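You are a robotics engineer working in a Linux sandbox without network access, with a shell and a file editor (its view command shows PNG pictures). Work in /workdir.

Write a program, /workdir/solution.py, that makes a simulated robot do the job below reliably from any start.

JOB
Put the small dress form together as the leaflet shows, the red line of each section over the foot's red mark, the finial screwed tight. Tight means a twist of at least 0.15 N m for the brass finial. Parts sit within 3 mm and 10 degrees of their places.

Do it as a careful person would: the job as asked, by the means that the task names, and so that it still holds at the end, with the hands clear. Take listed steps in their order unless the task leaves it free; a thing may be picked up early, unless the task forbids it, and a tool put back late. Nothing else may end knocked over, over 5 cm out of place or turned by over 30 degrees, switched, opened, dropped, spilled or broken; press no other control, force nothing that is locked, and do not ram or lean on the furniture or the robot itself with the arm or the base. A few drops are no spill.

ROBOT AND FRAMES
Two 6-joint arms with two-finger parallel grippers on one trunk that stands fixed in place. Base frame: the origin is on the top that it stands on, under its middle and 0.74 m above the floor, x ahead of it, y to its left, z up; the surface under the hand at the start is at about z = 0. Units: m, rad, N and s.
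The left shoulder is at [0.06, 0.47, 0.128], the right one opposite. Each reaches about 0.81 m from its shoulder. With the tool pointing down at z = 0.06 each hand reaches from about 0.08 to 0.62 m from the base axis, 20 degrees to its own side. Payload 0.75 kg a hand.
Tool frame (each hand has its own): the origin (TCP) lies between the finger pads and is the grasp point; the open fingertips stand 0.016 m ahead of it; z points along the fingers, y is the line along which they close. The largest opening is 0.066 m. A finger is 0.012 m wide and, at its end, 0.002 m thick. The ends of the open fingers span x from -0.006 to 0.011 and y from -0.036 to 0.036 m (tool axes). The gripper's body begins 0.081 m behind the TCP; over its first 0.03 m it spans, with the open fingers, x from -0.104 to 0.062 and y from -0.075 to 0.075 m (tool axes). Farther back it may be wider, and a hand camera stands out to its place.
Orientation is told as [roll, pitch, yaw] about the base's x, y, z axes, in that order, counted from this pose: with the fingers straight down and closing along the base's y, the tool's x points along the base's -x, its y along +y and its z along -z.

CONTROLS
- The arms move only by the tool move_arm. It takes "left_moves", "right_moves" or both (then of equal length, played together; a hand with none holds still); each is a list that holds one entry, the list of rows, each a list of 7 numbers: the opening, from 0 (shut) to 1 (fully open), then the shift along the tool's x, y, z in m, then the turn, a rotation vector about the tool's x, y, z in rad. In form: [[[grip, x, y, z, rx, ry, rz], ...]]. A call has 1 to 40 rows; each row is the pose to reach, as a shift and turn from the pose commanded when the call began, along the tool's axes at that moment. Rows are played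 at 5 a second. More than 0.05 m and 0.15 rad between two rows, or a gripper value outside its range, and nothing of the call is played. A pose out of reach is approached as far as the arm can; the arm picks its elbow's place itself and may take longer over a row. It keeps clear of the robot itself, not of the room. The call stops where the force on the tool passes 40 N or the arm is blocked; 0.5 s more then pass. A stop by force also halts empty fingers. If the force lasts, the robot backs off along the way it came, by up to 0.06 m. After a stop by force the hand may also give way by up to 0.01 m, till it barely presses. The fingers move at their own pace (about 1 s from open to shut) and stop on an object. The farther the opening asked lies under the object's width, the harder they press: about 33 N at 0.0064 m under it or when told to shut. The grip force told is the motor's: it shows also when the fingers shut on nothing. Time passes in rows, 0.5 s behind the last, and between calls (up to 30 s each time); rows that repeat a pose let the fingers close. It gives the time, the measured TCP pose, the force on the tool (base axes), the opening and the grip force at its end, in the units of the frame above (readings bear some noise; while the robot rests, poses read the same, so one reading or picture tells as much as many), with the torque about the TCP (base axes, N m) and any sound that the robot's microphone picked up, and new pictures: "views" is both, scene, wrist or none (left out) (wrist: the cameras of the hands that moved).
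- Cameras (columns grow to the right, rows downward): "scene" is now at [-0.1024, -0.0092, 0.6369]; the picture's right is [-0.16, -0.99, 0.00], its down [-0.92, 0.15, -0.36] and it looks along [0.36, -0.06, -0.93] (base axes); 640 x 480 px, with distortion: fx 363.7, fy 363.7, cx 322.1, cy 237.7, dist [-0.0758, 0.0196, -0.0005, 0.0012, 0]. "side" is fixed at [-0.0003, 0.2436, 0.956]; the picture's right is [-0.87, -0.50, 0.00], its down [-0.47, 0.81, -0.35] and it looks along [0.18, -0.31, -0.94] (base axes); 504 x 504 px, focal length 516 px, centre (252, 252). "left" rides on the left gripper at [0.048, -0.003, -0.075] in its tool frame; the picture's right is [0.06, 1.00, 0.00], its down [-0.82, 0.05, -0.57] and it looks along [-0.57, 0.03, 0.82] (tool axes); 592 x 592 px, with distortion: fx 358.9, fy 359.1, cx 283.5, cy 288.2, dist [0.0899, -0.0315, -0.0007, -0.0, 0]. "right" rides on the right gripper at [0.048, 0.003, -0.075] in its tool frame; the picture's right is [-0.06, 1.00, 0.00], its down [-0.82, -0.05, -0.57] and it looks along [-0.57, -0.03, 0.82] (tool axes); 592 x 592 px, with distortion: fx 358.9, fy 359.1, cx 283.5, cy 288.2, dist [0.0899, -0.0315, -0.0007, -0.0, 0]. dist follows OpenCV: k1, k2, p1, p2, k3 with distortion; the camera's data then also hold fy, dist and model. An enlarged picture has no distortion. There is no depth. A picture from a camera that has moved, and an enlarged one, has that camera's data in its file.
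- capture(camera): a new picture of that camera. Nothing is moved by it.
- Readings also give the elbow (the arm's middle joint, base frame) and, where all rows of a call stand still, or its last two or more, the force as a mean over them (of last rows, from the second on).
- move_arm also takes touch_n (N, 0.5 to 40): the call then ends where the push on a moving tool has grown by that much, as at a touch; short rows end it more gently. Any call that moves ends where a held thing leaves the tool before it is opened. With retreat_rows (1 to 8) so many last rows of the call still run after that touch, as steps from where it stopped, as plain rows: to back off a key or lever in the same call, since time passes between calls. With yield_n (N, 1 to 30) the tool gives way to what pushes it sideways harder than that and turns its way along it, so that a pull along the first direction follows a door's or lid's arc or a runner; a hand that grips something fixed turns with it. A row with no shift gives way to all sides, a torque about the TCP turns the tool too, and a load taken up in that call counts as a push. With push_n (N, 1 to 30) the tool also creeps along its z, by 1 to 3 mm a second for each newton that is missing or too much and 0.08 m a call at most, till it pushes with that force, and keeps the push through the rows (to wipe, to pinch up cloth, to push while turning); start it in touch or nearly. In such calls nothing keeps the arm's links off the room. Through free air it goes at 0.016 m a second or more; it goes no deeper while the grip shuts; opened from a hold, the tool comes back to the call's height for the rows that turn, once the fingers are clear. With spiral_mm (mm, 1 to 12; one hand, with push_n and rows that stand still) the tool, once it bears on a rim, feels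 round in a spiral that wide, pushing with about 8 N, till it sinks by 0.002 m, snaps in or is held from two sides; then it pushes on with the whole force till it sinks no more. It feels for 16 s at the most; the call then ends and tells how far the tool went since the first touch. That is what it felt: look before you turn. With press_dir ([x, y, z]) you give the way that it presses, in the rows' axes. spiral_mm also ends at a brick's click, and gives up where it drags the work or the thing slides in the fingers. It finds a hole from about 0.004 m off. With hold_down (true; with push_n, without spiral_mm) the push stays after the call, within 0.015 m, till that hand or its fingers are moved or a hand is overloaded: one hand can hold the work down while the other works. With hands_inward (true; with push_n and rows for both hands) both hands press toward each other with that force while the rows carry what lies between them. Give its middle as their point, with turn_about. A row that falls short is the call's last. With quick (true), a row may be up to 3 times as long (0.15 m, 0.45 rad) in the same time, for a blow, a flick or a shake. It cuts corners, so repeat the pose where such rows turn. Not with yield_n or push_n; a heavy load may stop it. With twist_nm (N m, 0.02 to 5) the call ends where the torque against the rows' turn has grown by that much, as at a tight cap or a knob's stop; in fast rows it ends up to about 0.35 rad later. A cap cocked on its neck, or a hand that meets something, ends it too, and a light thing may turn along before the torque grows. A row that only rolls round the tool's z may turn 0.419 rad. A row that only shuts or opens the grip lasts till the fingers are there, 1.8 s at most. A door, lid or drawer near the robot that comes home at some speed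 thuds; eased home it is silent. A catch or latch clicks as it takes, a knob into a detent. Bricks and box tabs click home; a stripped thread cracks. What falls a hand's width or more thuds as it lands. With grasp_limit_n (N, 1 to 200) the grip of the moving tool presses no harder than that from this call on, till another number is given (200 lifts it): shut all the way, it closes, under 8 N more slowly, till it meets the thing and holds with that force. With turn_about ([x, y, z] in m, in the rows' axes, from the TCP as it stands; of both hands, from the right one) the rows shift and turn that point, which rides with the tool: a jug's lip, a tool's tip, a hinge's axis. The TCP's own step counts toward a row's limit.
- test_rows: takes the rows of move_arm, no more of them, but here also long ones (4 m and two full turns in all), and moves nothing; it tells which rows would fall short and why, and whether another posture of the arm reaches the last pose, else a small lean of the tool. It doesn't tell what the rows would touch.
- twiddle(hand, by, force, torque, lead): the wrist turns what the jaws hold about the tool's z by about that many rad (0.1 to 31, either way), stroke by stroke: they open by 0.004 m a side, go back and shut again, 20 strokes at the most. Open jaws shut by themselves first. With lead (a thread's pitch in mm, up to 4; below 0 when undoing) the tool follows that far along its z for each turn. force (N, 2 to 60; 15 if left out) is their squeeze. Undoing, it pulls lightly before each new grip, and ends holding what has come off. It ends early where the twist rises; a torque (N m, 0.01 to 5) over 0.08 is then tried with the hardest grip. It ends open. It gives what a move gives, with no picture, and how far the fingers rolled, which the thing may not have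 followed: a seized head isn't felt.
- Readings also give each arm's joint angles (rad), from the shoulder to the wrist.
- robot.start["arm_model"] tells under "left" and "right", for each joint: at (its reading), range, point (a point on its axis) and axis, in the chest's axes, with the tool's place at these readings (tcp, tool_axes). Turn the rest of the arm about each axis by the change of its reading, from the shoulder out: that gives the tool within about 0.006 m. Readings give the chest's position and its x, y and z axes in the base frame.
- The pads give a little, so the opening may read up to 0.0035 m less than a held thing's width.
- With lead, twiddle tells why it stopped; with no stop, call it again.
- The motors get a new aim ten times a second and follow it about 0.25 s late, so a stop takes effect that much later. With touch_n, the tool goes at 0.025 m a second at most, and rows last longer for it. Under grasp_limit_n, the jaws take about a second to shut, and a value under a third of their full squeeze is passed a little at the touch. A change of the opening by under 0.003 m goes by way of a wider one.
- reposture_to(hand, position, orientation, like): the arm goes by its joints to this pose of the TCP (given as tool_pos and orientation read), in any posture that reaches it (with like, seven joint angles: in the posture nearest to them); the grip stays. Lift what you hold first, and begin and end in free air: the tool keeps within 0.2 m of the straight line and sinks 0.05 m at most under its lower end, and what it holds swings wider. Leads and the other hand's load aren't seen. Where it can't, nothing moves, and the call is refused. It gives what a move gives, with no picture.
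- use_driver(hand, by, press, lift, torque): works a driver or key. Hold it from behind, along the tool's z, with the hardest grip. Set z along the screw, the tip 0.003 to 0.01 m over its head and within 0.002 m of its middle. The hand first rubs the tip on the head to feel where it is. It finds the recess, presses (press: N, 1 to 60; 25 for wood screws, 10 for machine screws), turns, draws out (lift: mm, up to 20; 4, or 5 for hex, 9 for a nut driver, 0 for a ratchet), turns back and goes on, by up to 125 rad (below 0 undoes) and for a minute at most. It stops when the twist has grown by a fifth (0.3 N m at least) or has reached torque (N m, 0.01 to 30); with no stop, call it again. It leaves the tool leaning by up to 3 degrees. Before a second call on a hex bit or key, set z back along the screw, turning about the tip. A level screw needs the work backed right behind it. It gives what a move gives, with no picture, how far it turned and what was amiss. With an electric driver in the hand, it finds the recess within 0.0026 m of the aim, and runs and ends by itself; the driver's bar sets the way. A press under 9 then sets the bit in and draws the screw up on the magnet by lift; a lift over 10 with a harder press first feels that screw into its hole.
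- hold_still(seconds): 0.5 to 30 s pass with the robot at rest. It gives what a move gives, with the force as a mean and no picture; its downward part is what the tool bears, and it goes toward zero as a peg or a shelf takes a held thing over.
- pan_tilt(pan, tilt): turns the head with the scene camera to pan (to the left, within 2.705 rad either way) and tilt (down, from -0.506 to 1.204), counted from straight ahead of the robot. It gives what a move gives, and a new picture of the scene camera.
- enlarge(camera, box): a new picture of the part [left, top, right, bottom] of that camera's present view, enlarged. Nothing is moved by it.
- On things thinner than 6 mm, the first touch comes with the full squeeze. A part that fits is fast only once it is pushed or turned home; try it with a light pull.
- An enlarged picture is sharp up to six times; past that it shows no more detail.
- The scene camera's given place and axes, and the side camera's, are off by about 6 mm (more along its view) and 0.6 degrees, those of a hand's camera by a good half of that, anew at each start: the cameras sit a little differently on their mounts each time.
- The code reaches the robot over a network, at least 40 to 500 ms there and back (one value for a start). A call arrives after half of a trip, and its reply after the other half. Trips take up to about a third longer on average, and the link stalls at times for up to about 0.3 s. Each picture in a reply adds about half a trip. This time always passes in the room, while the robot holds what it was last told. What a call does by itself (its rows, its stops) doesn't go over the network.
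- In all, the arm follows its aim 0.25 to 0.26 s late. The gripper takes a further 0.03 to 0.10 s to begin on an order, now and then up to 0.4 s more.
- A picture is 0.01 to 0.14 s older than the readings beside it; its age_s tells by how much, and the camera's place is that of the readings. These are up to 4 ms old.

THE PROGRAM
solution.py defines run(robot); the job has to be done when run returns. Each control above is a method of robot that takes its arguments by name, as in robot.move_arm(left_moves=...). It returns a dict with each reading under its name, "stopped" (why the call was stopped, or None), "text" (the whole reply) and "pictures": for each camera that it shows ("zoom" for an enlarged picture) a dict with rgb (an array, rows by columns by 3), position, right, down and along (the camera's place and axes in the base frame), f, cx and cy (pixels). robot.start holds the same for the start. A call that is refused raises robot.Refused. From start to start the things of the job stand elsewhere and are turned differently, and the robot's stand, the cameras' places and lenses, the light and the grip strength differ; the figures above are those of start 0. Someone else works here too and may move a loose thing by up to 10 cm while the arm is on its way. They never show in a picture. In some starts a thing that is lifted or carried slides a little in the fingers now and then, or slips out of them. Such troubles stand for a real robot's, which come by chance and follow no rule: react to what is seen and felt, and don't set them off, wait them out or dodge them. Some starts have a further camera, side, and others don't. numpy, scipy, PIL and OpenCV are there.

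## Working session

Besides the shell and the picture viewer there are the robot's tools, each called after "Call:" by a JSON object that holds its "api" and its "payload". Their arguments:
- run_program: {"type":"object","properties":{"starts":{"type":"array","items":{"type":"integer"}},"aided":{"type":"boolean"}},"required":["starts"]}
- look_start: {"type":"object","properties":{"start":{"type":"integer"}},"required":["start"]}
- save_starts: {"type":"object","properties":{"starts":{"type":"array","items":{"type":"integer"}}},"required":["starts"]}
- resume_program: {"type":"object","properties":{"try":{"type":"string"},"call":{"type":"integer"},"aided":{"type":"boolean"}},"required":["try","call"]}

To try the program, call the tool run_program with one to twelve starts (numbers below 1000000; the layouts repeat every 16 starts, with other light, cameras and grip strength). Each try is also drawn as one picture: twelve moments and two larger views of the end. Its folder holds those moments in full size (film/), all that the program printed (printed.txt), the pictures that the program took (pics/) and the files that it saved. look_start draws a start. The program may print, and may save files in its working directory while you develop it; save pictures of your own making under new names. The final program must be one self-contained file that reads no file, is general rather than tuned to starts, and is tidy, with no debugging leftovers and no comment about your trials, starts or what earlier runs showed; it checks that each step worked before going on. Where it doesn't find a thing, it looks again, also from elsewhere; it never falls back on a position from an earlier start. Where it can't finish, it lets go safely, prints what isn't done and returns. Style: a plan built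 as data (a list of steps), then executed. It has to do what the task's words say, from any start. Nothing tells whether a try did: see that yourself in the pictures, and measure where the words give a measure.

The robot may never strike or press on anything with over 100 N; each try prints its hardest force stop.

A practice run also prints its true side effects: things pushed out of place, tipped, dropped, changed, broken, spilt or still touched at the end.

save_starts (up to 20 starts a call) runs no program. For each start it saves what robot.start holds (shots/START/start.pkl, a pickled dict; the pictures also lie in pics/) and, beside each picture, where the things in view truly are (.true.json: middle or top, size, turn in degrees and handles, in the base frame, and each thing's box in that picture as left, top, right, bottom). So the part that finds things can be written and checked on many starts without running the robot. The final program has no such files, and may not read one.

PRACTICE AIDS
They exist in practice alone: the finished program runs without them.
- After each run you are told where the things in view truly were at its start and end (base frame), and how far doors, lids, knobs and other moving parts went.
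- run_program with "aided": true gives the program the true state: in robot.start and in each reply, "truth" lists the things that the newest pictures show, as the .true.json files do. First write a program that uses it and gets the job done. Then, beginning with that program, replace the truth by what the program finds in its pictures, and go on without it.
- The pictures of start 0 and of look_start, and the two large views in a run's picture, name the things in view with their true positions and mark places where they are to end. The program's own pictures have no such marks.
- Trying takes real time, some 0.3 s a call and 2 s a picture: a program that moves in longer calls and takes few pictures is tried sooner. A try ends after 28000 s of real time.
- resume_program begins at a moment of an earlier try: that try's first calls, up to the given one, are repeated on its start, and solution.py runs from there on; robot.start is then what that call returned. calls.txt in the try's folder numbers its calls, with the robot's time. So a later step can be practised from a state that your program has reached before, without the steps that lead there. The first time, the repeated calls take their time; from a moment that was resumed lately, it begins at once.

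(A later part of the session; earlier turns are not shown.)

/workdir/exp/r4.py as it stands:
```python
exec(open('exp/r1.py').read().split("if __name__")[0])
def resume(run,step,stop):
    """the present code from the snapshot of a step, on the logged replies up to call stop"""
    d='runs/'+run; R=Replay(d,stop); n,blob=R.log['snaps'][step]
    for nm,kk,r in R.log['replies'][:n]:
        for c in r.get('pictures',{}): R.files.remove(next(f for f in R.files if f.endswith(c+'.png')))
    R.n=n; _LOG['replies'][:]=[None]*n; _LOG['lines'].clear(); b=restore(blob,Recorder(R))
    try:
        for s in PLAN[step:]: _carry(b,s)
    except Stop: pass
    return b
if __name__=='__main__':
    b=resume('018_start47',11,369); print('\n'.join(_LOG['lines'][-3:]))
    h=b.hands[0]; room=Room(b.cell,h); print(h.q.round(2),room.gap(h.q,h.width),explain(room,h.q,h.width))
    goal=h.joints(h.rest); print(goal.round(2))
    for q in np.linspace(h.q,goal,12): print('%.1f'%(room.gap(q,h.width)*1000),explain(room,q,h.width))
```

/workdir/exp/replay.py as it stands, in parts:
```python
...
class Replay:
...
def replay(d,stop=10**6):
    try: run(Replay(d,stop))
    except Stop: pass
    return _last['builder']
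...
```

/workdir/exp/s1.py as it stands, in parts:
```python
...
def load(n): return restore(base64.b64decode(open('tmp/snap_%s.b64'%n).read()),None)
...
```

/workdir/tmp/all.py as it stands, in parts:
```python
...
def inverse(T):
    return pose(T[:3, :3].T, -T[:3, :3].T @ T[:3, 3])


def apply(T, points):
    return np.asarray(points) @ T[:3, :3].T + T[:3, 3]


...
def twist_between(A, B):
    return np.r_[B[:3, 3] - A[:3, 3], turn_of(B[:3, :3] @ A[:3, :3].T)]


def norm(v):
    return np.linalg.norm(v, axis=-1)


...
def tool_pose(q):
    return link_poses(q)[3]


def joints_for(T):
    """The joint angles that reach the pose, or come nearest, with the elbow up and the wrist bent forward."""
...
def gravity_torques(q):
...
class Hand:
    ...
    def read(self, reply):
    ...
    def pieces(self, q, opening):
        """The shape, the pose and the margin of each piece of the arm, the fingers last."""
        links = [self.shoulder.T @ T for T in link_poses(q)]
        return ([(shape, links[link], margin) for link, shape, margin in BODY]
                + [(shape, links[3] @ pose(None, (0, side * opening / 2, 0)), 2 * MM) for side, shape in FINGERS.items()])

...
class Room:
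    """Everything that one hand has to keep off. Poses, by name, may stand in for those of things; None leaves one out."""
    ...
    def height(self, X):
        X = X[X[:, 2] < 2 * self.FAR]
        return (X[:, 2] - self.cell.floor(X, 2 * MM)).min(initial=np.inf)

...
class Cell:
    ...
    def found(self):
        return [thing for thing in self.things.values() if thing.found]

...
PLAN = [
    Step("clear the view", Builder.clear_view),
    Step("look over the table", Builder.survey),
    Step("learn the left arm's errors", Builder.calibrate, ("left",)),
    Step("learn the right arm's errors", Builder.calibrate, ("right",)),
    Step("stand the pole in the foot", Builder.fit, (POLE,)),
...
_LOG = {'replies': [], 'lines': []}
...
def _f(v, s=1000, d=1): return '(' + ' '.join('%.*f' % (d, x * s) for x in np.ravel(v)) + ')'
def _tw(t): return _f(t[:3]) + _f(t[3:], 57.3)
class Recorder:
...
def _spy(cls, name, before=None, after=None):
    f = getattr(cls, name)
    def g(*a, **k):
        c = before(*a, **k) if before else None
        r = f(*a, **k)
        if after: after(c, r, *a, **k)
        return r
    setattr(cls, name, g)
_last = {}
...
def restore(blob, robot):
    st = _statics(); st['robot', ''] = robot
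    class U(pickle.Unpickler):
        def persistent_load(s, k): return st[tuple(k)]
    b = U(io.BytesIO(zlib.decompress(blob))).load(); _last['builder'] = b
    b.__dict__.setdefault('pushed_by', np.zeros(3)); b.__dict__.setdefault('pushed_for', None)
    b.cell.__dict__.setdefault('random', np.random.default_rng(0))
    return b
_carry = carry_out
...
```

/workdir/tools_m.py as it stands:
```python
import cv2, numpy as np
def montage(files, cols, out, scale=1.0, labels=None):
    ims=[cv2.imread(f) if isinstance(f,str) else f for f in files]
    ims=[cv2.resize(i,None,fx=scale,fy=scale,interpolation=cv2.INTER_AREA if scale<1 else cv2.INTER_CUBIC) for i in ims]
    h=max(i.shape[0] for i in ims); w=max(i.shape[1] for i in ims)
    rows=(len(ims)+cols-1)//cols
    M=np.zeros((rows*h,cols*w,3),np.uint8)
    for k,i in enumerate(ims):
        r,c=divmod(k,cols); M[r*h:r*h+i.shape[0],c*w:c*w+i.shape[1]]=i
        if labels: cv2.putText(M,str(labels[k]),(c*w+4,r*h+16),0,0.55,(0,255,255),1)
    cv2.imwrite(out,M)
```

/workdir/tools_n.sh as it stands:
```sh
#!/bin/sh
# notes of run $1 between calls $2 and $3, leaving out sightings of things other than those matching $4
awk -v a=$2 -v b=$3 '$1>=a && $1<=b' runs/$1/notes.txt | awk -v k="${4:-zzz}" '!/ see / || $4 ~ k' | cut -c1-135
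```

```bash
cd /workdir && for s in 48 52 58 56; do echo "=== $s"; grep -B4 -A1 "held up" runs/018_start$s/notes.txt | grep -v " see " | cut -c1-140; done
```

```text
=== 48
119  choose hip left angle 56 (-1.7 1.2 24.1) direct
119 PICK  hip  748s
119 APPROACH  hip 748s
120   grip left 66.0 -> 65.9
121 TROUBLE the left hand is held up
121 RECOVER 760s
=== 52
127   move right 1 to (139 196 30) err (0.0 -1.4 -2.1)(-0.2 0.3 -0.0) F (-1 -2 -0)
128   move right 1 to (138 199 33) err (-0.8 1.1 1.5)(0.2 0.1 0.1) F (-0 -0 -0)
129   move right 1 to (138 198 31) err (-0.3 -0.2 -0.5)(-0.0 -0.1 0.1) F (0 2 -0)
130   grip right 0.0 -> 54.2
131 TROUBLE the right hand is held up
131 RECOVER 618s
--
157   move right 1 to (138 200 29) err (-0.0 -1.9 -2.9)(-0.3 0.0 -0.1) F (-0 -2 -1)
158   move right 1 to (138 201 31) err (-0.1 -0.6 -1.4)(-0.0 -0.1 0.3) F (1 -2 -0)
159   move right 1 to (137 203 33) err (-0.2 1.4 1.5)(0.3 0.1 -0.1) F (0 2 -0)
160   grip right 0.0 -> 54.2
161 TROUBLE the right hand is held up
161 RECOVER 728s
=== 58
204   move right 1 to (119 219 38) err (-0.9 0.9 2.5)(0.0 0.1 -0.1) F (-1 1 1)
205   move right 1 to (120 218 34) err (-0.1 -0.5 -1.1)(-0.1 -0.1 0.2) F (-1 -4 -0)
206   move right 1 to (120 218 36) err (-0.1 0.1 0.2)(0.2 -0.1 0.2) F (1 1 -0)
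207   grip right 0.0 -> 53.0
208 TROUBLE the right hand is held up
208 RECOVER 969s
--
233   move right 1 to (119 220 34) err (-1.2 -0.8 -1.0)(-0.1 -0.0 0.3) F (-0 0 -1)
234   move right 1 to (120 220 34) err (-0.6 -0.3 -1.5)(-0.1 0.3 -0.1) F (0 -0 -0)
235   move right 1 to (120 220 34) err (-0.2 0.0 -1.3)(0.1 0.0 0.0) F (0 5 1)
236   grip right 0.0 -> 52.7
237 TROUBLE the right hand is held up
237 RECOVER 1070s
--
278   move right 1 to (120 218 36) err (-0.4 0.4 0.8)(-0.0 0.2 -0.0) F (-0 -2 0)
279   move right 1 to (120 218 33) err (0.1 0.1 -2.3)(-0.0 -0.0 -0.2) F (-0 -2 -1)
280   move right 1 to (120 219 36) err (0.3 0.7 0.8)(0.1 -0.1 -0.1) F (0 -0 -0)
281   grip right 0.0 -> 53.0
282 TROUBLE the right hand is held up
282 RECOVER 1229s
--
323   move right 1 to (120 218 35) err (0.9 0.6 0.1)(0.2 -0.2 0.1) F (0 1 1)
324   move right 1 to (120 218 35) err (0.7 -0.0 -0.6)(-0.1 -0.1 -0.0) F (1 0 0)
325   move right 1 to (120 218 35) err (0.8 -0.1 -0.6)(0.1 -0.1 -0.2) F (-0 -0 -1)
326   grip right 0.0 -> 53.0
327 TROUBLE the right hand is held up
327 RECOVER 1409s
=== 56
254   move right 1 to (176 75 27) err (1.0 -0.5 -0.1)(-0.0 -0.1 -0.0) F (0 -1 2)
255   move right 1 to (176 76 28) err (1.0 0.1 0.7)(0.0 -0.0 -0.2) F (-0 3 -0)
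256   move right 1 to (176 76 27) err (0.6 0.2 -0.1)(0.0 0.1 -0.0) F (-0 2 2)
257   grip right 0.0 -> 30.4
258 TROUBLE the right hand is held up
258 RECOVER 1398s
--
280   move right 1 to (175 79 28) err (0.1 0.5 -0.9)(0.0 0.1 0.1) F (0 2 0)
281   move right 1 to (175 79 27) err (0.1 -0.0 -1.3)(-0.1 0.1 0.0) F (-0 -1 -0)
282   move right 1 to (176 79 28) err (0.2 0.2 -0.3)(-0.0 -0.0 -0.0) F (-0 3 1)
283   grip right 0.0 -> 30.4
284 TROUBLE the right hand is held up
284 RECOVER 1490s
```

```bash
cd /workdir && export LC_ALL=C OMP_NUM_THREADS=1 && cat > exp/l2.py <<'E'
import pickle,sys,numpy as np
run=sys.argv[1]; L=pickle.load(open('runs/%s/log.pkl'%run,'rb'))
for n in map(int,sys.argv[2:]):
    nm,k,r=L['replies'][n-1]
    print(n,nm,{a:(np.round(np.array(b)[0][[-2,-1]],4).tolist(),len(b[0])) if 'moves' in a else b for a,b in k.items()})
    side='left' if 'left_moves' in k else 'right'
    print('   ',r['text'].split('\n')[0][:200]); print('   ',*[(a[len(side)+1:],np.round(r[a],3).tolist()) for a in r if a.startswith(side) and a[len(side)+1:] in('tool_pos','orientation','ft_force','torque','joint angles')])
E
python exp/l2.py 018_start56 257 258 283 284; python exp/l2.py 018_start52 130 131; python exp/l2.py 018_start58 207 208;  python exp/l2.py 018_start48 120 121; ./tools_n.sh 018_start56 246 262 plate
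```

```text
257 move_arm {'right_moves': ([[0.0, 0.0, 0.0, 0.0, 0.0, 0.0, 0.0], [0.0, 0.0, 0.0, 0.0, 0.0, 0.0, 0.0]], 3)}
    clock: 821.8
    ('tool_pos', [0.175, 0.081, 0.023]) ('orientation', [0.04, -0.239, 0.19]) ('ft_force', [0.5, 0.4, 0.7]) ('torque', [-0.04, 0.05, -0.02]) ('joint angles', [1.442, 0.768, 0.0, 1.094, -0.232, 1.176, 1.323])
258 move_arm {'right_moves': ([[0.0, -0.0114, 0.005, -0.0484, -0.021, -0.0075, -0.0046], [0.0, -0.0098, 0.0022, -0.0385, -0.003, -0.0024, -0.0036]], 10)}
    clock: 824.6
    ('tool_pos', [0.173, 0.079, 0.051]) ('orientation', [0.021, -0.23, 0.203]) ('ft_force', [-0.1, -1.6, -0.8]) ('torque', [0.1, 0.0, 0.03]) ('joint angles', [1.443, 0.745, 0.0, 1.037, -0.22, 1.271, 1.293])
283 move_arm {'right_moves': ([[0.0, 0.0, 0.0, 0.0, 0.0, 0.0, 0.0], [0.0, 0.0, 0.0, 0.0, 0.0, 0.0, 0.0]], 3)}
    clock: 889.0
    ('tool_pos', [0.174, 0.084, 0.024]) ('orientation', [0.047, -0.222, 0.14]) ('ft_force', [0.5, 0.2, -1.1]) ('torque', [0.01, 0.03, 0.02]) ('joint angles', [1.438, 0.785, 0.0, 1.058, -0.215, 1.201, 1.36])
284 move_arm {'right_moves': ([[0.0, -0.0104, 0.0052, -0.0489, -0.0192, -0.0056, -0.0059], [0.0, -0.0089, 0.0026, -0.0388, -0.0017, -0.0015, -0.006]], 10)}
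    clock: 891.8
    ('tool_pos', [0.174, 0.084, 0.054]) ('orientation', [0.033, -0.218, 0.15]) ('ft_force', [0.4, 5.4, 0.1]) ('torque', [-0.05, 0.03, -0.02]) ('joint angles', [1.438, 0.763, 0.0, 0.991, -0.208, 1.299, 1.33])
130 move_arm {'right_moves': ([[0.0, 0.0, 0.0, 0.0, 0.0, 0.0, 0.0], [0.0, 0.0, 0.0, 0.0, 0.0, 0.0, 0.0]], 3)}
    clock: 352.3
    ('tool_pos', [0.134, 0.202, 0.036]) ('orientation', [-0.23, -0.99, 1.311]) ('ft_force', [-1.1, 1.4, -0.3]) ('torque', [-0.04, 0.0, -0.03]) ('joint angles', [1.593, 0.838, 0.0, 1.227, -1.283, 0.482, 1.419])
131 move_arm {'right_moves': ([[0.0, -0.0428, -0.0076, -0.0263, 0.0033, -0.0114, 0.0078], [0.0, -0.0321, -0.0058, -0.0215, 0.0035, 0.0048, 0.0031]], 10)}
    clock: 354.9
    ('tool_pos', [0.135, 0.2, 0.063]) ('orientation', [-0.241, -0.969, 1.316]) ('ft_force', [0.9, -1.0, -2.2]) ('torque', [0.02, 0.04, 0.06]) ('joint angles', [1.592, 0.787, 0.0, 1.213, -1.134, 0.517, 1.251])
207 move_arm {'right_moves': ([[0.0, 0.0, 0.0, 0.0, 0.0, 0.0, 0.0], [0.0, 0.0, 0.0, 0.0, 0.0, 0.0, 0.0]], 3)}
    clock: 582.8
    ('tool_pos', [0.113, 0.225, 0.042]) ('orientation', [-0.016, -0.833, 1.595]) ('ft_force', [0.2, 0.4, 0.6]) ('torque', [0.01, 0.02, -0.04]) ('joint angles', [1.475, 0.867, 0.0, 1.044, 0.183, 0.408, -0.251])
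208 move_arm {'right_moves': ([[0.0, -0.041, -0.0005, -0.0354, 0.0002, -0.0227, -0.0032], [0.0, -0.0302, 0.0, -0.0271, -0.0026, -0.0041, -0.0007]], 10)}
    clock: 585.5
    ('tool_pos', [0.112, 0.224, 0.072]) ('orientation', [-0.014, -0.822, 1.594]) ('ft_force', [-0.1, 2.9, -0.6]) ('torque', [0.0, -0.02, -0.02]) ('joint angles', [1.475, 0.826, 0.0, 1.014, 0.157, 0.489, -0.22])
120 move_arm {'left_moves': ([[1.0, 0.0, 0.0, 0.0, 0.0, 0.0, 0.0], [1.0, 0.0, 0.0, 0.0, 0.0, 0.0, 0.0]], 3)}
    clock: 381.0
    ('tool_pos', [0.332, 0.456, 0.279]) ('orientation', [-0.112, -0.007, 0.0]) ('ft_force', [1.6, 0.3, 0.5]) ('torque', [0.01, 0.09, 0.0]) ('joint angles', [-0.031, -0.281, 0.0, 1.703, 0.113, 1.716, -0.017])
121 move_arm {'left_moves': ([[1.0, 0.2005, -0.2082, 0.2311, 1.226, -0.3366, 2.2131], [1.0, 0.1972, -0.2096, 0.2273, 1.2155, -0.3531, 2.2232]], 34)}
    clock: 388.8
    ('tool_pos', [0.144, 0.218, 0.083]) ('orientation', [0.192, -1.037, -2.646]) ('ft_force', [6.4, 2.6, 13.7]) ('torque', [-0.44, -0.29, 0.3]) ('joint angles', [0.571, 0.058, 0.0, 2.449, 1.037, 1.307, -2.623])
246   move left 1 to (329 471 279) err (-1.5 0.6 1.3)(-0.0 -0.1 0.0) F (0 1 1)
247   height neck (0.3 0.2 0.5)(-0.2 0.3 0.3)
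247 FIT plate 1359s
247 CHECK_TABLE 1359s
249    see scene plate True 0.71 n48 d0.3 (-0.0 0.0 -0.0)(-0.0 -0.1 0.1)
249 FETCH plate 1364s
249 BRING_WITHIN_REACH plate 1364s
249   awkward plate 0.05
249  choose plate right angle 15 (0.0 1.3 19.5) direct
249 PICK  plate  1366s
249 APPROACH  plate 1366s
250   grip right 49.9 -> 49.8
252   move right 3 to (159 72 81) err (-0.6 -0.5 1.2)(0.0 0.1 -0.2) F (-1 -6 -0)
253    see hand plate True 0.82 n162 d0.8 first 0.78 (-0.2 -0.8 -0.2)(-0.0 0.2 -0.3)
254   move right 1 to (176 75 27) err (1.0 -0.5 -0.1)(-0.0 -0.1 -0.0) F (0 -1 2)
255   move right 1 to (176 76 28) err (1.0 0.1 0.7)(0.0 -0.0 -0.2) F (-0 3 -0)
256   move right 1 to (176 76 27) err (0.6 0.2 -0.1)(0.0 0.1 -0.0) F (-0 2 2)
257   grip right 0.0 -> 30.4
258 TROUBLE the right hand is held up
258 RECOVER 1398s
258 PUT_BACK right 1398s
259   move right 1 to (178 78 69) err (2.3 1.3 1.8)(0.3 -0.2 -0.2) F (0 2 -1)
260   move right 1 to (176 79 38) err (0.2 2.4 11.0)(1.1 -0.2 -0.0) F (-1 -2 -0)
260 LET_GO right 1404s
261   grip right 66.0 -> 66.1
262   move right 1 to (162 75 91) err (1.1 1.4 0.2)(0.1 -0.2 -0.0) F (-0 2 -1)
```

```bash
cd /workdir && export LC_ALL=C OMP_NUM_THREADS=1 && cat > exp/r5.py <<'E'
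exec(open('exp/r4.py').read().split("if __name__")[0])
def bef(hand,aims,**k): return hand.linkage.read.copy(),hand.servos.terms.copy()
def aft(c,r,hand,aims,**k):
    if len(_LOG['replies'])>=int(sys.argv[3]) and len(aims)>3:
        J=lambda T:joints_for(inverse(hand.base)@T)
        print(len(_LOG['replies']),hand.side,'rows',len(aims),'moved',_f(hand.linkage.read-c[0],57.3,2),'lead-read',_f(J(aims[-2])-hand.linkage.read,57.3,2),'relaxed-read',_f(J(aims[-1])-hand.linkage.read,57.3,2))
        print('      terms j1',_f(c[1][1],57.3,2),'j2',_f(c[1][2],57.3,2),'j4',_f(c[1][4],57.3,2),'g',_f(gravity_torques(hand.q),1,2))
_spy(Hand,'play',bef,aft)
b=resume(sys.argv[1],int(sys.argv[2]),int(sys.argv[4]))
E
python exp/r5.py 018_start56 10 250 263; python exp/r5.py 018_start58 8 203 211
```

```text
Traceback (most recent call last):
  File "/workdir/exp/r5.py", line 1, in <module>
    exec(open('exp/r4.py').read().split("if __name__")[0])
    ~~~~^^^^^^^^^^^^^^^^^^^^^^^^^^^^^^^^^^^^^^^^^^^^^^^^^^
  File "<string>", line 1
    exec(open('exp/r1.py').read().split("
                                        ^
SyntaxError: unterminated string literal (detected at line 1)
Traceback (most recent call last):
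  File "/workdir/exp/r5.py", line 1, in <module>
    exec(open('exp/r4.py').read().split("if __name__")[0])
    ~~~~^^^^^^^^^^^^^^^^^^^^^^^^^^^^^^^^^^^^^^^^^^^^^^^^^^
  File "<string>", line 1
    exec(open('exp/r1.py').read().split("
                                        ^
SyntaxError: unterminated string literal (detected at line 1)
```

```bash
cd /workdir && export LC_ALL=C OMP_NUM_THREADS=1 && cat > exp/lib.py <<'E'
# common development helpers
exec(open('exp/replay.py').read())
import time
def snap(run,step):
    L=pickle.load(open('runs/%s/log.pkl'%run,'rb')); return restore(L['snaps'][step][1],None)
def explain(room,q,opening,load=None):
    hand=room.hand; out=[]
    for name,(shape,T,m) in zip('upper fore wrist body f1 f2'.split(),hand.pieces(q,opening)):
        X=apply(T,shape.cloud); d,i=room.tree.query(X); k=d.argmin()
        out.append('%s %.0f@%s h%.0f'%(name,(d[k]-m)*1000,_f(room.tree.data[i[k]],d=0),min(99,(room.height(X)-m)*1000)))
    return ' | '.join(out)
def resume(run,step,stop):
    """the present code from the snapshot of a step, on the logged replies up to call stop"""
    d='runs/'+run; R=Replay(d,stop); n,blob=R.log['snaps'][step]
    for nm,kk,r in R.log['replies'][:n]:
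        for c in r.get('pictures',{}): R.files.remove(next(f for f in R.files if f.endswith(c+'.png')))
    R.n=n; _LOG['replies'][:]=[None]*n; _LOG['lines'].clear(); b=restore(blob,Recorder(R)); _last['R']=R
    try:
        for s in PLAN[step:]: _carry(b,s)
    except Stop: pass
    return b
def truth_at(run,n):
    """the newest truth of each thing up to call n"""
    L=pickle.load(open('runs/%s/log.pkl'%run,'rb')); out={}
    for r in [L['start']]+[x[2] for x in L['replies'][:n]]:
        t=r.get('truth') or []
        for e in (t if isinstance(t,list) else t.values()): out[e.get('name')]=e
    return out
def desc(h): return '%s%d/%d'%(h.hand.side[0],np.round(np.degrees(np.arccos(-h.grasp[2,2]))*np.sign(-h.grasp[2,0]+1e-9)),round(h.shakiness/.8))
E
sed -i '1s/.*/exec(open("exp\/lib.py").read())/' exp/r5.py; python exp/r5.py 018_start56 10 250 263; python exp/r5.py 018_start58 8 203 211; cat exp/dev.py | head -60
```

```text
252 right rows 43 moved (85.50 56.00 -37.89 -17.08 -22.54 76.48) lead-read (-0.29 -0.22 0.02 -0.06 0.07 0.00) relaxed-read (-0.09 -1.03 -0.40 -0.19 -0.16 -0.25)
      terms j1 (0.38 0.10 0.81 0.00 0.00) j2 (0.19 0.05 0.42 0.00 -0.00) j4 (-0.05 0.40 0.23 0.00 -0.00) g (0.00 8.30 3.62 0.30 0.08 0.00)
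254 right rows 11 moved (-1.79 4.14 2.99 -0.50 -7.21 0.55) lead-read (-0.18 -0.19 -0.12 -0.17 -0.16 0.09) relaxed-read (0.02 -1.04 -0.54 -0.07 0.02 -0.11)
      terms j1 (0.39 0.09 0.81 -0.06 0.00) j2 (0.19 0.05 0.42 0.01 -0.00) j4 (-0.02 0.40 0.23 0.09 -0.00) g (0.00 8.48 3.53 0.29 0.08 0.00)
255 right rows 7 moved (0.01 0.12 -0.39 0.02 0.26 0.17) lead-read (0.22 -0.22 -0.63 0.02 -0.03 -0.10) relaxed-read (0.06 -1.09 -0.28 -0.06 -0.18 -0.27)
      terms j1 (0.39 0.09 0.81 -0.10 0.00) j2 (0.21 0.05 0.42 0.13 -0.00) j4 (-0.03 0.40 0.22 0.09 -0.06) g (0.00 8.49 3.53 0.29 0.08 0.00)
256 right rows 7 moved (-0.00 0.05 0.05 0.13 -0.12 -0.25) lead-read (0.31 -1.69 0.02 -0.09 -0.20 -0.25) relaxed-read (0.10 -1.15 -0.24 -0.18 -0.13 -0.02)
      terms j1 (0.39 0.09 0.81 -0.08 0.00) j2 (0.18 0.05 0.41 0.15 -0.14) j4 (-0.02 0.40 0.22 0.22 -0.07) g (0.00 8.49 3.53 0.29 0.08 0.00)
258 right rows 10 moved (0.11 -1.34 -3.21 0.66 5.49 -1.79) lead-read (0.09 -2.90 -1.05 -0.16 0.20 -0.25) relaxed-read (-0.05 -2.05 -0.70 -0.22 0.08 -0.06)
      terms j1 (0.39 0.09 0.81 -0.06 0.00) j2 (0.18 0.05 0.41 0.02 -0.10) j4 (-0.02 0.40 0.22 0.16 -0.03) g (0.00 8.46 3.58 0.29 0.07 -0.00)
Trying to slide on the neck plate: the right hand is held up.
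259 right rows 7 moved (-0.24 -0.82 -0.94 -0.29 0.33 0.07) lead-read (-0.05 -2.06 -0.14 0.00 -0.11 -0.06) relaxed-read (0.18 -1.22 0.21 0.07 -0.24 -0.14)
      terms j1 (0.39 0.09 0.81 -0.05 0.00) j2 (0.18 0.05 0.41 0.02 -0.10) j4 (-0.02 0.40 0.22 0.15 -0.03) g (0.00 8.44 3.62 0.30 0.09 0.00)
260 right rows 13 moved (0.16 1.17 3.92 -0.42 -5.71 1.77) lead-read (0.22 0.76 0.23 -0.13 -0.31 0.05) relaxed-read (-0.01 -0.08 -0.13 -0.07 -0.18 -0.14)
      terms j1 (0.39 0.09 0.81 -0.05 0.00) j2 (0.18 0.05 0.41 0.02 -0.10) j4 (-0.02 0.40 0.22 0.15 -0.03) g (0.00 8.46 3.56 0.29 0.09 0.00)
262 right rows 11 moved (1.61 -3.84 -3.25 0.24 7.12 -0.46) lead-read (0.26 -2.18 -0.23 0.20 0.00 -0.32) relaxed-read (0.03 -1.35 0.14 0.12 -0.15 -0.12)
      terms j1 (0.39 0.09 0.81 -0.04 0.00) j2 (0.18 0.05 0.41 0.02 -0.07) j4 (-0.02 0.40 0.22 0.10 -0.02) g (0.00 8.29 3.64 0.31 0.10 0.00)
203 right rows 7 moved (-0.06 0.40 0.00 -0.12 -0.01 0.19) lead-read (-0.08 -0.22 -0.23 0.82 -0.44 -0.87) relaxed-read (0.05 -1.34 -0.52 0.63 -0.25 -0.69)
      terms j1 (-0.03 0.17 0.97 -0.28 -0.00) j2 (0.31 0.05 0.35 -0.00 0.08) j4 (-0.06 0.36 0.22 0.06 0.00) g (0.00 8.52 3.90 -0.06 0.57 -0.00)
204 right rows 11 moved (0.54 11.30 -14.08 -1.42 2.49 1.84) lead-read (0.11 -0.43 -0.46 0.19 -0.37 -0.35) relaxed-read (-0.03 -1.45 -0.10 0.50 -0.59 -0.67)
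      terms j1 (-0.03 0.17 0.97 -0.10 -0.00) j2 (0.31 0.05 0.35 -0.00 0.04) j4 (-0.05 0.36 0.22 0.02 0.03) g (0.00 9.26 3.96 -0.06 0.58 0.00)
205 right rows 7 moved (-0.13 0.09 0.52 0.63 -0.45 -1.06) lead-read (-0.04 -0.44 -0.26 0.16 -0.37 0.06) relaxed-read (0.05 -1.48 -0.45 -0.00 -0.33 0.14)
      terms j1 (-0.04 0.17 0.97 -0.13 -0.00) j2 (0.25 0.05 0.34 -0.00 -0.29) j4 (0.00 0.37 0.22 0.35 0.01) g (0.00 9.26 3.95 -0.06 0.58 -0.00)
206 right rows 7 moved (-0.00 -0.04 -0.06 0.10 -0.12 -0.08) lead-read (0.15 -1.69 -0.61 -0.29 -0.14 0.33) relaxed-read (0.07 -1.44 -0.49 -0.29 -0.16 0.51)
      terms j1 (-0.04 0.17 0.97 -0.11 -0.00) j2 (0.28 0.05 0.34 0.12 -0.31) j4 (-0.01 0.37 0.21 0.34 -0.05) g (0.00 9.26 3.95 -0.06 0.58 -0.00)
208 right rows 10 moved (0.03 -2.33 -1.97 -1.79 4.86 1.98) lead-read (0.01 -3.12 -0.99 -0.06 0.22 0.13) relaxed-read (0.01 -2.11 -0.78 0.14 0.08 -0.00)
      terms j1 (-0.04 0.17 0.97 -0.08 -0.00) j2 (0.28 0.05 0.34 0.09 -0.15) j4 (-0.02 0.36 0.22 0.13 -0.03) g (0.00 9.20 4.02 -0.06 0.58 -0.00)
Trying to slide on the bust section: the right hand is held up.
209 right rows 7 moved (-0.01 -0.51 -0.57 0.59 0.64 -0.36) lead-read (-0.05 -2.61 -0.44 -0.25 -0.41 0.23) relaxed-read (0.02 -1.59 -0.22 -0.45 -0.55 0.36)
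      terms j1 (-0.04 0.17 0.97 -0.08 -0.00) j2 (0.28 0.05 0.34 0.09 -0.15) j4 (-0.02 0.36 0.22 0.12 -0.03) g (0.00 9.20 4.04 -0.07 0.58 0.00)
210 right rows 13 moved (-0.04 2.01 2.45 1.33 -5.30 -1.48) lead-read (0.02 0.37 -0.15 0.04 -0.58 -0.13) relaxed-read (0.06 -0.65 -0.37 -0.16 -0.44 0.00)
      terms j1 (-0.04 0.17 0.97 -0.08 -0.00) j2 (0.28 0.05 0.34 0.09 -0.15) j4 (-0.02 0.36 0.22 0.12 -0.03) g (0.00 9.23 3.97 -0.06 0.58 0.00)
import sys,glob,json,pickle,time; sys.path.insert(0,'/workdir')
exec(compile(''.join(open(f).read() for f in sorted(glob.glob('/workdir/src/*.py'))),'/workdir/tmp/all.py','exec'))
open('/workdir/tmp/all.py','w').write(''.join(open(f).read() for f in sorted(glob.glob('/workdir/src/*.py'))))
from tools_m import montage
np.set_printoptions(precision=3,suppress=True,linewidth=200)
TN={'foot':'iron foot','pole':'square pole','column':'wooden column','hip':'hip section','waist':'waist section','bust':'bust section','neck':'neck piece','plate':'neck plate','finial':'brass finial','section board':'section board','pole board':'pole board','leaflet':'dress form leaflet'}
def loadpic(f):
    p=json.load(open(f[:-4]+'.json')); p={k:(np.array(v) if isinstance(v,list) else v) for k,v in p.items()}
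    p['rgb']=cv2.imread(f)[:,:,::-1].copy(); return p
def layout(k):
    T={}
    for f in glob.glob(f'/workdir/shots/{k%16}/pics/*.true.json'):
        for t in json.load(open(f))['things']: T[t['name']]=t
    return {n:T[TN[n]] for n in TN}
def true_pose(n,t):
    shape=SHAPES[n]
    if n=='pole': R=about_z(t['yaw']*DEG)@turn([np.pi/2,0,0]); return pose(R,np.array(t['centre'])-R@[0,0,.1365])
    R=about_z(t['yaw']*DEG); p=np.array(t['centre'])-R@(shape.middle*[1,1,0])*(n!='leaflet'); p[2]=t['foot_top_z'][0]; return pose(R,p)
def draw(view,items,hiders=(),s=1,gamma=.8,im=None):
    if im is None:
        im=(255*(view.rgb[:,:,::-1]/255.)**gamma).astype(np.uint8)
        if s!=1: im=cv2.resize(im,None,fx=s,fy=s,interpolation=cv2.INTER_CUBIC)
    for shape,T in items:
        t=view.trace(shape,T,[h for h in hiders if h[0] is not shape])
        if len(t):
            X,px,nr=view.lay(T,t); o,c=view.edges_across(px,nr,3); ok=((abs(o)<1.5)*c).max(1)>.2
            for p,k in zip(px,ok): cv2.circle(im,tuple(np.round(((p+.5)*s-.5)*8).astype(int).tolist()),6,(0,255,0) if k else (255,0,255),-1,cv2.LINE_AA,3)
    return im
```

```bash
cd /workdir && for s in 48 52 54 55 56 57 58 61 43 46 47; do echo "== $s"; awk '/ PICK /{p=$3} / grip .* 0.0 -> /{g=1;next} g&&/ move /{if(p)printf "%s %s %s %s%s%s err %s %s %s | ", $1,p,$3,$6,",",$7,$10,$11,$12; g=0;p=""} /TROUBLE|ROLL|roll/{g=0} END{print ""}' runs/018_start$s/notes.txt | sed 's/)([-0-9.]* |/) |/g'; done
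```

```text
== 48
47 pole right (155,-285 err (-0.3 -0.4 -0.8) | 72 column right (221,-160 err (-0.4 -0.1 -2.7) | 108 hip left (-14,190 err (0.4 0.7 -0.9) | 140 hip left (106,199 err (0.3 0.4 -0.9) | 158 hip left (82,221 err (0.4 -0.1 0.3) | 184 waist right (304,-62 err (-0.2 0.3 -4.0) | 208 bust left (202,115 err (1.0 -1.3 -2.9) | 225 bust left (202,200 err (1.0 -0.2 -0.3) | 250 neck left (106,85 err (0.2 0.3 -1.4) | 275 plate left (355,193 err (-0.5 0.8 -1.5) | 300 finial right (78,-113 err (-1.0 0.1 -1.1) | 321 finial right (80,-180 err (-0.3 0.8 0.1) | 
== 52
49 pole right (129,-283 err (0.4 -0.4 -1.2) | 78 column right (180,-195 err (0.1 -0.0 0.1) | 109 hip left (222,156 err (-0.9 1.2 -2.9) | 188 hip left (137,208 err (-0.5 0.7 -0.7) | 209 hip right (140,196 err (1.0 -0.4 -7.3) | 239 waist left (74,309 err (-0.1 0.2 -0.3) | 259 waist left (99,222 err (-0.3 -0.5 -0.2) | 288 bust left (260,265 err (-0.5 -0.2 0.6) | 317 neck left (314,66 err (-1.9 0.9 -5.3) | 345 plate left (-21,313 err (0.6 1.7 0.6) | 391 finial right (116,-139 err (0.0 0.7 -1.1) | 425 finial right (162,-204 err (-0.7 -1.1 -0.7) | 
== 54
49 pole right (177,-250 err (0.0 -0.1 -1.5) | 74 column right (109,-147 err (0.1 -0.2 -0.9) | 115 hip left (216,298 err (-0.1 0.1 -0.5) | 132 hip left (221,281 err (-0.1 -0.1 -2.5) | 159 waist left (77,143 err (0.4 -0.1 -1.3) | 177 waist left (201,241 err (0.1 -0.8 0.1) | 202 bust left (25,230 err (-0.1 0.1 -0.4) | 229 neck left (324,98 err (0.9 -0.6 -2.1) | 253 plate left (342,163 err (-0.1 0.2 -2.5) | 280 finial right (229,-105 err (-0.5 -0.9 -2.7) | 299 finial left (320,1 err (-0.0 -0.2 -5.9) | 
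== 55
49 pole right (170,-303 err (-0.2 -0.6 0.5) | 78 column right (205,-100 err (0.2 0.6 -0.6) | 102 hip left (88,298 err (-0.4 -0.2 1.5) | 122 hip left (242,241 err (-0.1 0.2 -2.2) | 150 waist left (79,140 err (-0.6 0.2 -1.5) | 168 waist left (240,200 err (-1.1 0.1 -2.4) | 196 bust right (301,54 err (-0.5 -0.7 -5.8) | 219 neck left (165,94 err (0.1 -0.5 0.0) | 248 plate left (-4,191 err (0.2 -0.9 -0.4) | 287 finial left (292,-30 err (-1.0 0.5 -6.5) | 321 finial right (356,-312 err (1.2 -0.8 0.6) | 341 finial right (289,-175 err (-0.5 -0.2 -1.3) | 373 finial left (319,40 err (-1.2 0.7 -4.8) | 
== 56
62 pole right (147,-343 err (1.4 0.3 -0.5) | 93 column left (276,-49 err (-0.2 0.2 -6.6) | 133 hip left (152,309 err (0.2 0.1 -0.0) | 151 hip left (362,201 err (-0.1 -0.0 -3.6) | 179 waist left (23,165 err (-0.4 -0.5 -1.5) | 203 bust left (198,207 err (0.4 -0.0 -0.3) | 232 neck left (232,29 err (-0.8 0.8 -2.1) | 307 plate left (180,84 err (-0.5 0.2 -0.8) | 338 finial right (12,-114 err (-0.6 -0.2 -1.8) | 355 finial right (118,-217 err (-0.9 1.4 -0.4) | 
== 57
51 pole right (152,-240 err (0.2 0.5 -2.5) | 77 column left (185,110 err (-0.2 -0.1 -2.5) | 101 hip left (55,302 err (-0.8 1.4 -0.6) | 119 hip left (279,119 err (-0.2 0.2 -2.1) | 146 waist left (94,185 err (1.0 0.1 0.6) | 172 bust left (227,288 err (-2.1 0.0 -0.8) | 200 neck right (190,-307 err (-0.2 -0.6 -0.0) | 228 plate left (335,218 err (-0.5 0.6 -1.7) | 286 finial right (189,-69 err (-0.1 1.2 -0.5) | 311 finial left (85,-43 err (0.1 0.9 -4.4) | 337 finial left (235,212 err (0.1 -0.3 -0.3) | 356 finial left (239,221 err (-1.0 0.9 -1.0) | 380 finial left (260,150 err (0.4 -1.1 -0.6) | 397 finial left (261,219 err (0.3 -0.2 -0.6) | 
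== 58
48 pole right (110,-287 err (0.4 0.4 -0.6) | 72 column right (121,59 err (0.4 -0.8 -5.4) | 98 hip left (170,176 err (-0.0 0.4 -0.8) | 119 hip right (120,179 err (-0.2 -0.1 -7.0) | 142 waist left (9,184 err (-0.4 -0.8 -1.1) | 162 waist right (80,178 err (-0.2 0.1 -4.2) | 187 bust left (163,298 err (1.0 -1.0 1.1) | 261 bust left (118,223 err (-0.5 -0.4 -1.0) | 306 bust left (120,222 err (-0.2 0.1 -0.9) | 351 bust left (121,222 err (0.2 0.7 -1.0) | 372 bust right (120,218 err (0.1 -0.4 -8.2) | 397 neck right (162,-348 err (0.1 0.9 1.1) | 423 plate right (249,88 err (-0.2 -0.4 -4.7) | 460 finial right (65,-239 err (-0.8 -0.7 0.3) | 
== 61
50 pole right (201,-319 err (-0.0 -0.1 -1.4) | 75 column right (335,-110 err (-0.7 -1.3 -3.9) | 106 hip left (198,313 err (-0.3 -0.2 0.1) | 123 hip left (242,221 err (-0.3 0.4 -2.1) | 152 waist left (109,122 err (0.0 1.3 -1.3) | 184 bust left (305,68 err (-0.8 1.2 -4.3) | 201 bust left (243,241 err (-0.1 0.1 -0.8) | 229 neck right (130,-230 err (0.1 -1.2 -0.8) | 250 neck right (129,-228 err (-0.6 0.1 0.3) | 272 neck right (130,-229 err (-0.2 0.3 0.6) | 302 plate left (56,341 err (1.1 -1.0 1.0) | 322 plate left (82,219 err (0.4 -0.4 2.3) | 376 finial left (231,94 err (0.1 0.1 -1.2) | 
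== 43
47 pole right (154,-340 err (0.6 0.2 -0.2) | 70 column right (21,-182 err (-0.4 0.4 -1.2) | 94 hip right (315,-38 err (-0.4 -0.8 -4.5) | 120 waist left (29,123 err (0.1 0.2 -1.8) | 138 waist left (360,122 err (-0.0 0.3 -3.1) | 166 bust left (159,151 err (0.3 -0.2 -1.3) | 191 neck right (325,-209 err (0.4 0.7 -0.8) | 216 plate left (302,229 err (0.7 -0.1 0.1) | 252 finial right (175,-138 err (0.4 0.3 -1.4) | 279 finial right (279,-159 err (-0.4 -0.9 -2.6) | 312 finial right (280,-159 err (-0.6 -0.5 -1.5) | 
== 46
49 pole right (133,-303 err (1.0 0.1 -0.9) | 93 column left (321,-133 err (0.5 0.3 -6.9) | 118 hip left (291,273 err (-0.0 0.3 -0.8) | 138 hip left (361,241 err (0.1 -0.1 -0.2) | 169 waist right (85,140 err (0.4 -0.7 -7.3) | 196 bust left (151,248 err (0.4 -0.6 1.2) | 227 neck right (323,-192 err (0.1 -0.8 -1.3) | 256 plate left (8,321 err (-0.2 -1.8 0.5) | 297 finial right (133,-166 err (-0.2 -0.9 -0.3) | 
== 47
50 pole right (119,-308 err (-0.1 -0.8 -0.4) | 91 column right (178,-78 err (0.9 -0.3 0.4) | 118 hip left (247,203 err (-0.8 0.6 -1.0) | 152 waist left (-9,242 err (0.8 0.6 -0.1) | 171 waist left (80,180 err (-0.9 0.1 -0.5) | 196 bust left (178,303 err (-0.7 0.7 -1.6) | 224 neck right (247,-75 err (-0.9 -0.9 -4.6) | 251 plate left (95,290 err (0.2 0.8 -0.6) | 291 finial left (71,-83 err (0.1 1.2 -2.8) | 
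```

```bash
cd /workdir && cat > exp/l3.py <<'E'
import re,glob,pickle,numpy as np
rows=[]
for f in sorted(glob.glob('runs/018_*/notes.txt')):
    L=pickle.load(open(f.replace('notes.txt','log.pkl'),'rb')); held={'left':0,'right':0}; pos={}; first={}
    for l in open(f):
        m=re.match(r'\s*(\d+)\s+grip (\w+) ([\d.]+) -> ([\d.]+)',l)
        if m: held[m[2]]=float(m[3])==0 and float(m[4])>5; first[m[2]]=1
        m=re.match(r'\s*(\d+)\s+move (\w+) (\d+) to \((.*?)\) err \((.*?)\)\((.*?)\)',l)
        if m:
            s=m[2]; p=np.array(m[4].split(),float); e=np.array(m[5].split(),float); n=int(m[1]); k=L['replies'][n-1][1]; r=L['replies'][n-1][2]
            q=r[s+'_joint angles']; reach=np.hypot(p[0]-60,p[1]-(470 if s=='left' else -470))
            if s in pos: rows.append((held[s],first.get(s,0),reach,*(p-e-pos[s]),*e,len(k[s+'_moves'][0]),r['clock']-L['replies'][n-2][2].get('clock',0)))
            pos[s]=p; first[s]=0
R=np.array(rows,float)
for held in (0,1):
  for first in (0,1):
    for lo,hi in ((0,350),(350,480),(480,800)):
      for name,sel in (('up',(R[:,5]>20)&(np.hypot(R[:,3],R[:,4])<15)),('up slant',(R[:,5]>20)&(np.hypot(R[:,3],R[:,4])>15)&(R[:,9]<14)),('down',(R[:,5]<-20)&(R[:,9]<14)),('far',R[:,9]>20),('small',np.linalg.norm(R[:,3:6],axis=1)<8)):
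        s=sel&(R[:,0]==held)&(R[:,1]==first)&(R[:,2]>lo)&(R[:,2]<hi)
        if s.sum()>2: print('held',held,'first',first,(lo,hi),'%-9s'%name,'n %3d'%s.sum(),'z err %.1f +- %.1f'%(R[s,8].mean(),R[s,8].std()),'xy %.1f'%np.sqrt((R[s,6:8]**2).sum(1).mean()),'rows %.0f'%R[s,9].mean())
E
python exp/l3.py
```

```text
held 0 first 0 (0, 350) down      n  78 z err 0.3 +- 0.6 xy 0.9 rows 11
held 0 first 0 (0, 350) far       n 257 z err 0.2 +- 1.0 xy 1.5 rows 28
held 0 first 0 (0, 350) small     n  84 z err -0.1 +- 0.7 xy 0.9 rows 7
held 0 first 0 (350, 480) up slant  n   9 z err -1.5 +- 0.6 xy 0.9 rows 10
held 0 first 0 (350, 480) down      n  43 z err 0.7 +- 1.1 xy 1.0 rows 11
held 0 first 0 (350, 480) far       n  20 z err -0.2 +- 1.7 xy 1.0 rows 26
held 0 first 0 (350, 480) small     n  97 z err -0.7 +- 1.1 xy 1.1 rows 7
held 0 first 0 (480, 800) up slant  n   3 z err -2.9 +- 2.2 xy 1.4 rows 10
held 0 first 0 (480, 800) down      n  27 z err 0.7 +- 1.3 xy 1.1 rows 11
held 0 first 0 (480, 800) far       n  22 z err 1.0 +- 1.4 xy 1.2 rows 24
held 0 first 0 (480, 800) small     n  73 z err -0.6 +- 1.4 xy 0.9 rows 7
held 0 first 1 (0, 350) up        n  17 z err -0.2 +- 0.7 xy 0.9 rows 11
held 0 first 1 (0, 350) up slant  n  11 z err -0.3 +- 1.0 xy 1.0 rows 11
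held 0 first 1 (0, 350) far       n  64 z err 0.1 +- 0.9 xy 1.4 rows 29
held 0 first 1 (350, 480) up        n  15 z err -0.8 +- 2.4 xy 1.0 rows 11
held 0 first 1 (350, 480) up slant  n  51 z err -0.3 +- 1.7 xy 1.2 rows 11
held 0 first 1 (350, 480) far       n  45 z err 0.9 +- 1.0 xy 1.0 rows 30
held 0 first 1 (350, 480) small     n  35 z err -0.7 +- 2.0 xy 1.1 rows 7
held 0 first 1 (480, 800) up        n   8 z err -1.6 +- 4.1 xy 1.4 rows 11
held 0 first 1 (480, 800) up slant  n  24 z err 0.4 +- 1.8 xy 0.9 rows 11
held 0 first 1 (480, 800) far       n  33 z err 2.3 +- 1.6 xy 1.3 rows 27
held 1 first 0 (0, 350) down      n  27 z err 0.3 +- 0.7 xy 0.8 rows 9
held 1 first 0 (0, 350) far       n  14 z err -0.3 +- 0.5 xy 0.7 rows 29
held 1 first 0 (0, 350) small     n  31 z err 0.8 +- 0.6 xy 0.6 rows 8
held 1 first 0 (350, 480) down      n  44 z err 0.3 +- 1.0 xy 0.9 rows 11
held 1 first 0 (350, 480) far       n  56 z err -0.1 +- 1.4 xy 1.0 rows 29
held 1 first 0 (350, 480) small     n 118 z err -0.2 +- 1.5 xy 1.0 rows 7
held 1 first 0 (480, 800) down      n  56 z err 2.0 +- 3.9 xy 1.1 rows 11
held 1 first 0 (480, 800) far       n  59 z err 0.7 +- 1.8 xy 1.0 rows 30
held 1 first 0 (480, 800) small     n 138 z err 0.1 +- 1.7 xy 0.9 rows 7
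held 1 first 1 (0, 350) up        n  77 z err -0.5 +- 0.9 xy 0.9 rows 10
held 1 first 1 (350, 480) up        n  34 z err -2.0 +- 1.3 xy 0.9 rows 10
held 1 first 1 (480, 800) up        n  24 z err -3.6 +- 3.4 xy 1.0 rows 9
```

```bash
cd /workdir && export LC_ALL=C OMP_NUM_THREADS=1 && ./tools_n.sh 018_start48 108 142 'hip|bust' | cut -c1-150; cat > exp/r6.py <<'E'
exec(open("exp/lib.py").read())
G=[]
_spy(Hand,'follow',lambda h,lines,*a,**k:G.append(lines))
b=resume('018_start48',6,121); h=b.hands[0]; room=Room(b.cell,h)
lines=[l for l in G if len(l)][-2] if 0 else None
for ls in G[-3:]: print(len(ls),ls[-1][-1].round(2))
print('now',h.q.round(2),explain(room,h.q,h.width))
q=[ls for ls in G if abs(ls[-1][-1][5]+2.6)<.3][-1][-1][-1]
print('goal',q.round(2),explain(room,q,h.width)); print(_tw(twist_between(h.shoulder.T@tool_pose(q),h.T)))
for n,t in truth_at('018_start48',121).items(): print(n,t.get('centre'),t.get('yaw'))
for t in b.cell.found(): print(t.name,_f(t.middle,d=0))
E
python exp/r6.py
```

```text
108   move left 1 to (-14 190 65) err (0.4 0.7 -0.9)(0.1 -0.0 -0.1) F (-1 -0 0)
109    see hand hip True 0.84 n239 d1.9 (-0.0 0.2 0.0)(-0.3 0.0 -0.1)
109 SET_DOWN left  714s
110   move left 1 to (81 221 73) err (-0.4 0.8 -0.4)(0.1 0.1 -0.2) F (-0 -0 -0)
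111    see hand hip True 0.89 n236 d1.0 (-0.0 -0.0 -0.1)(-0.0 0.1 0.1)
112   move left 1 to (80 221 39) err (-0.3 0.4 0.9)(0.1 0.1 -0.1) F (-0 2 -2)
113   move left 1 to (82 219 34) err (1.0 -1.3 0.9)(-0.1 -0.1 0.0) F (0 1 6)
113 LET_GO left 730s
114   grip left 66.0 -> 65.9
115   move left 1 to (82 219 89) err (0.7 -0.2 0.1)(-0.0 -0.0 0.0) F (0 -0 -0)
116    see hand hip True 0.88 n220 d2.1 (-0.0 0.0 0.0)(-0.3 -0.1 -0.1)
117   move left 1 to (331 471 278) err (0.8 1.1 -0.2)(0.1 -0.2 0.3) F (1 0 1)
117 CHECK_TABLE 742s
119    see scene bust True 0.82 n90 d0.3 (0.0 -0.0 -0.0)(0.0 0.0 -0.0)
119    see scene hip True 0.80 n96 d0.7 (0.4 -0.1 0.0)(0.1 -0.0 -0.2)
119  choose hip left angle 56 (-1.7 1.2 24.1) direct
119 PICK  hip  748s
119 APPROACH  hip 748s
120   grip left 66.0 -> 65.9
121 TROUBLE the left hand is held up
121 RECOVER 760s
122   move left 1 to (332 461 276) err (2.4 -8.9 -2.0)(2.7 1.0 -1.2) F (0 0 0)
123 FIT hip 770s
123 CHECK_TABLE 770s
125    see scene bust True 0.87 n91 d0.3 (-0.0 -0.0 -0.0)(0.0 -0.0 0.0)
125    see scene hip False 0.01 n96 d0.5 (0.0 0.0 0.0)(-0.0 -0.0 0.0)
131    see scene hip False 0.00 n174 d0.5 (0.0 0.0 0.0)(-0.0 0.0 0.0)
131    cand hip 0.83
131   find hip True (106 199 34) tilt 0
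132   move left 1 to (85 275 139) err (-0.1 0.0 1.0)(-0.5 0.0 0.2) F (-0 1 -1)
133    see hand bust True 0.79 n94 d0.5 (-0.3 -0.1 -0.3)(-0.0 0.1 0.0)
133    see hand hip True 0.82 n184 d0.7 (-0.1 -0.1 -0.1)(-0.1 -0.1 0.1)
134   move left 1 to (330 470 277) err (0.3 0.2 -0.6)(0.2 0.2 -0.1) F (-1 0 -1)
134 FETCH hip 816s
134 BRING_WITHIN_REACH hip 816s
134   awkward hip 0.86
134  choose hip left angle 0 (0.0 1.2 25.0) (79 221 8)
134 PICK  hip  820s
134 APPROACH  hip 820s
135   grip left 66.0 -> 65.9
136   move left 1 to (106 198 88) err (-0.1 -0.7 0.5)(0.1 0.1 0.2) F (0 -0 0)
137    see hand hip True 0.79 n219 d0.6 first 0.78 (0.1 0.0 0.3)(0.0 -0.0 0.2)
137    see hand bust None 0.31 n17 d0.5 (-0.1 0.5 -0.1)(-0.2 -0.0 0.7)
138   move left 1 to (106 199 33) err (-0.0 0.2 0.1)(-0.1 0.1 -0.2) F (-1 1 -1)
139   grip left 0.0 -> 54.0
140   move left 1 to (106 199 72) err (0.3 0.4 -0.9)(0.1 0.1 0.1) F (-0 0 -3)
141    see hand hip True 0.83 n232 d1.9 (0.4 -0.1 0.1)(0.2 -0.0 0.0)
141 SET_DOWN left  844s
142   move left 1 to (79 219 73) err (-0.5 -0.5 -0.3)(-0.2 -0.1 -0.0) F (-0 0 -1)
Trying to slide on the hip section: the left hand is held up.
1 [ 0.   -0.28  1.7  -0.    1.72 -0.  ]
1 [-0.61  0.08  2.46 -0.9   1.31  2.59]
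1 [ 0.   -0.28  1.7  -0.    1.72 -0.  ]
now [-0.6   0.06  2.45 -0.92  1.31  2.6 ] upper 48@(71 431 153) h99 | fore 102@(296 364 40) h99 | wrist 76@(264 372 40) h99 | body 41@(131 380 90) h48 | f1 8@(98 248 58) h43 | f2 28@(111 215 57) h47Traceback (most recent call last):
  File "/workdir/exp/r6.py", line 8, in <module>
    q=[ls for ls in G if abs(ls[-1][-1][5]+2.6)<.3][-1][-1][-1]
      ~~~~~~~~~~~~~~~~~~~~~~~~~~~~~~~~~~~~~~~~~~~~~^^^^
IndexError: list index out of range
```

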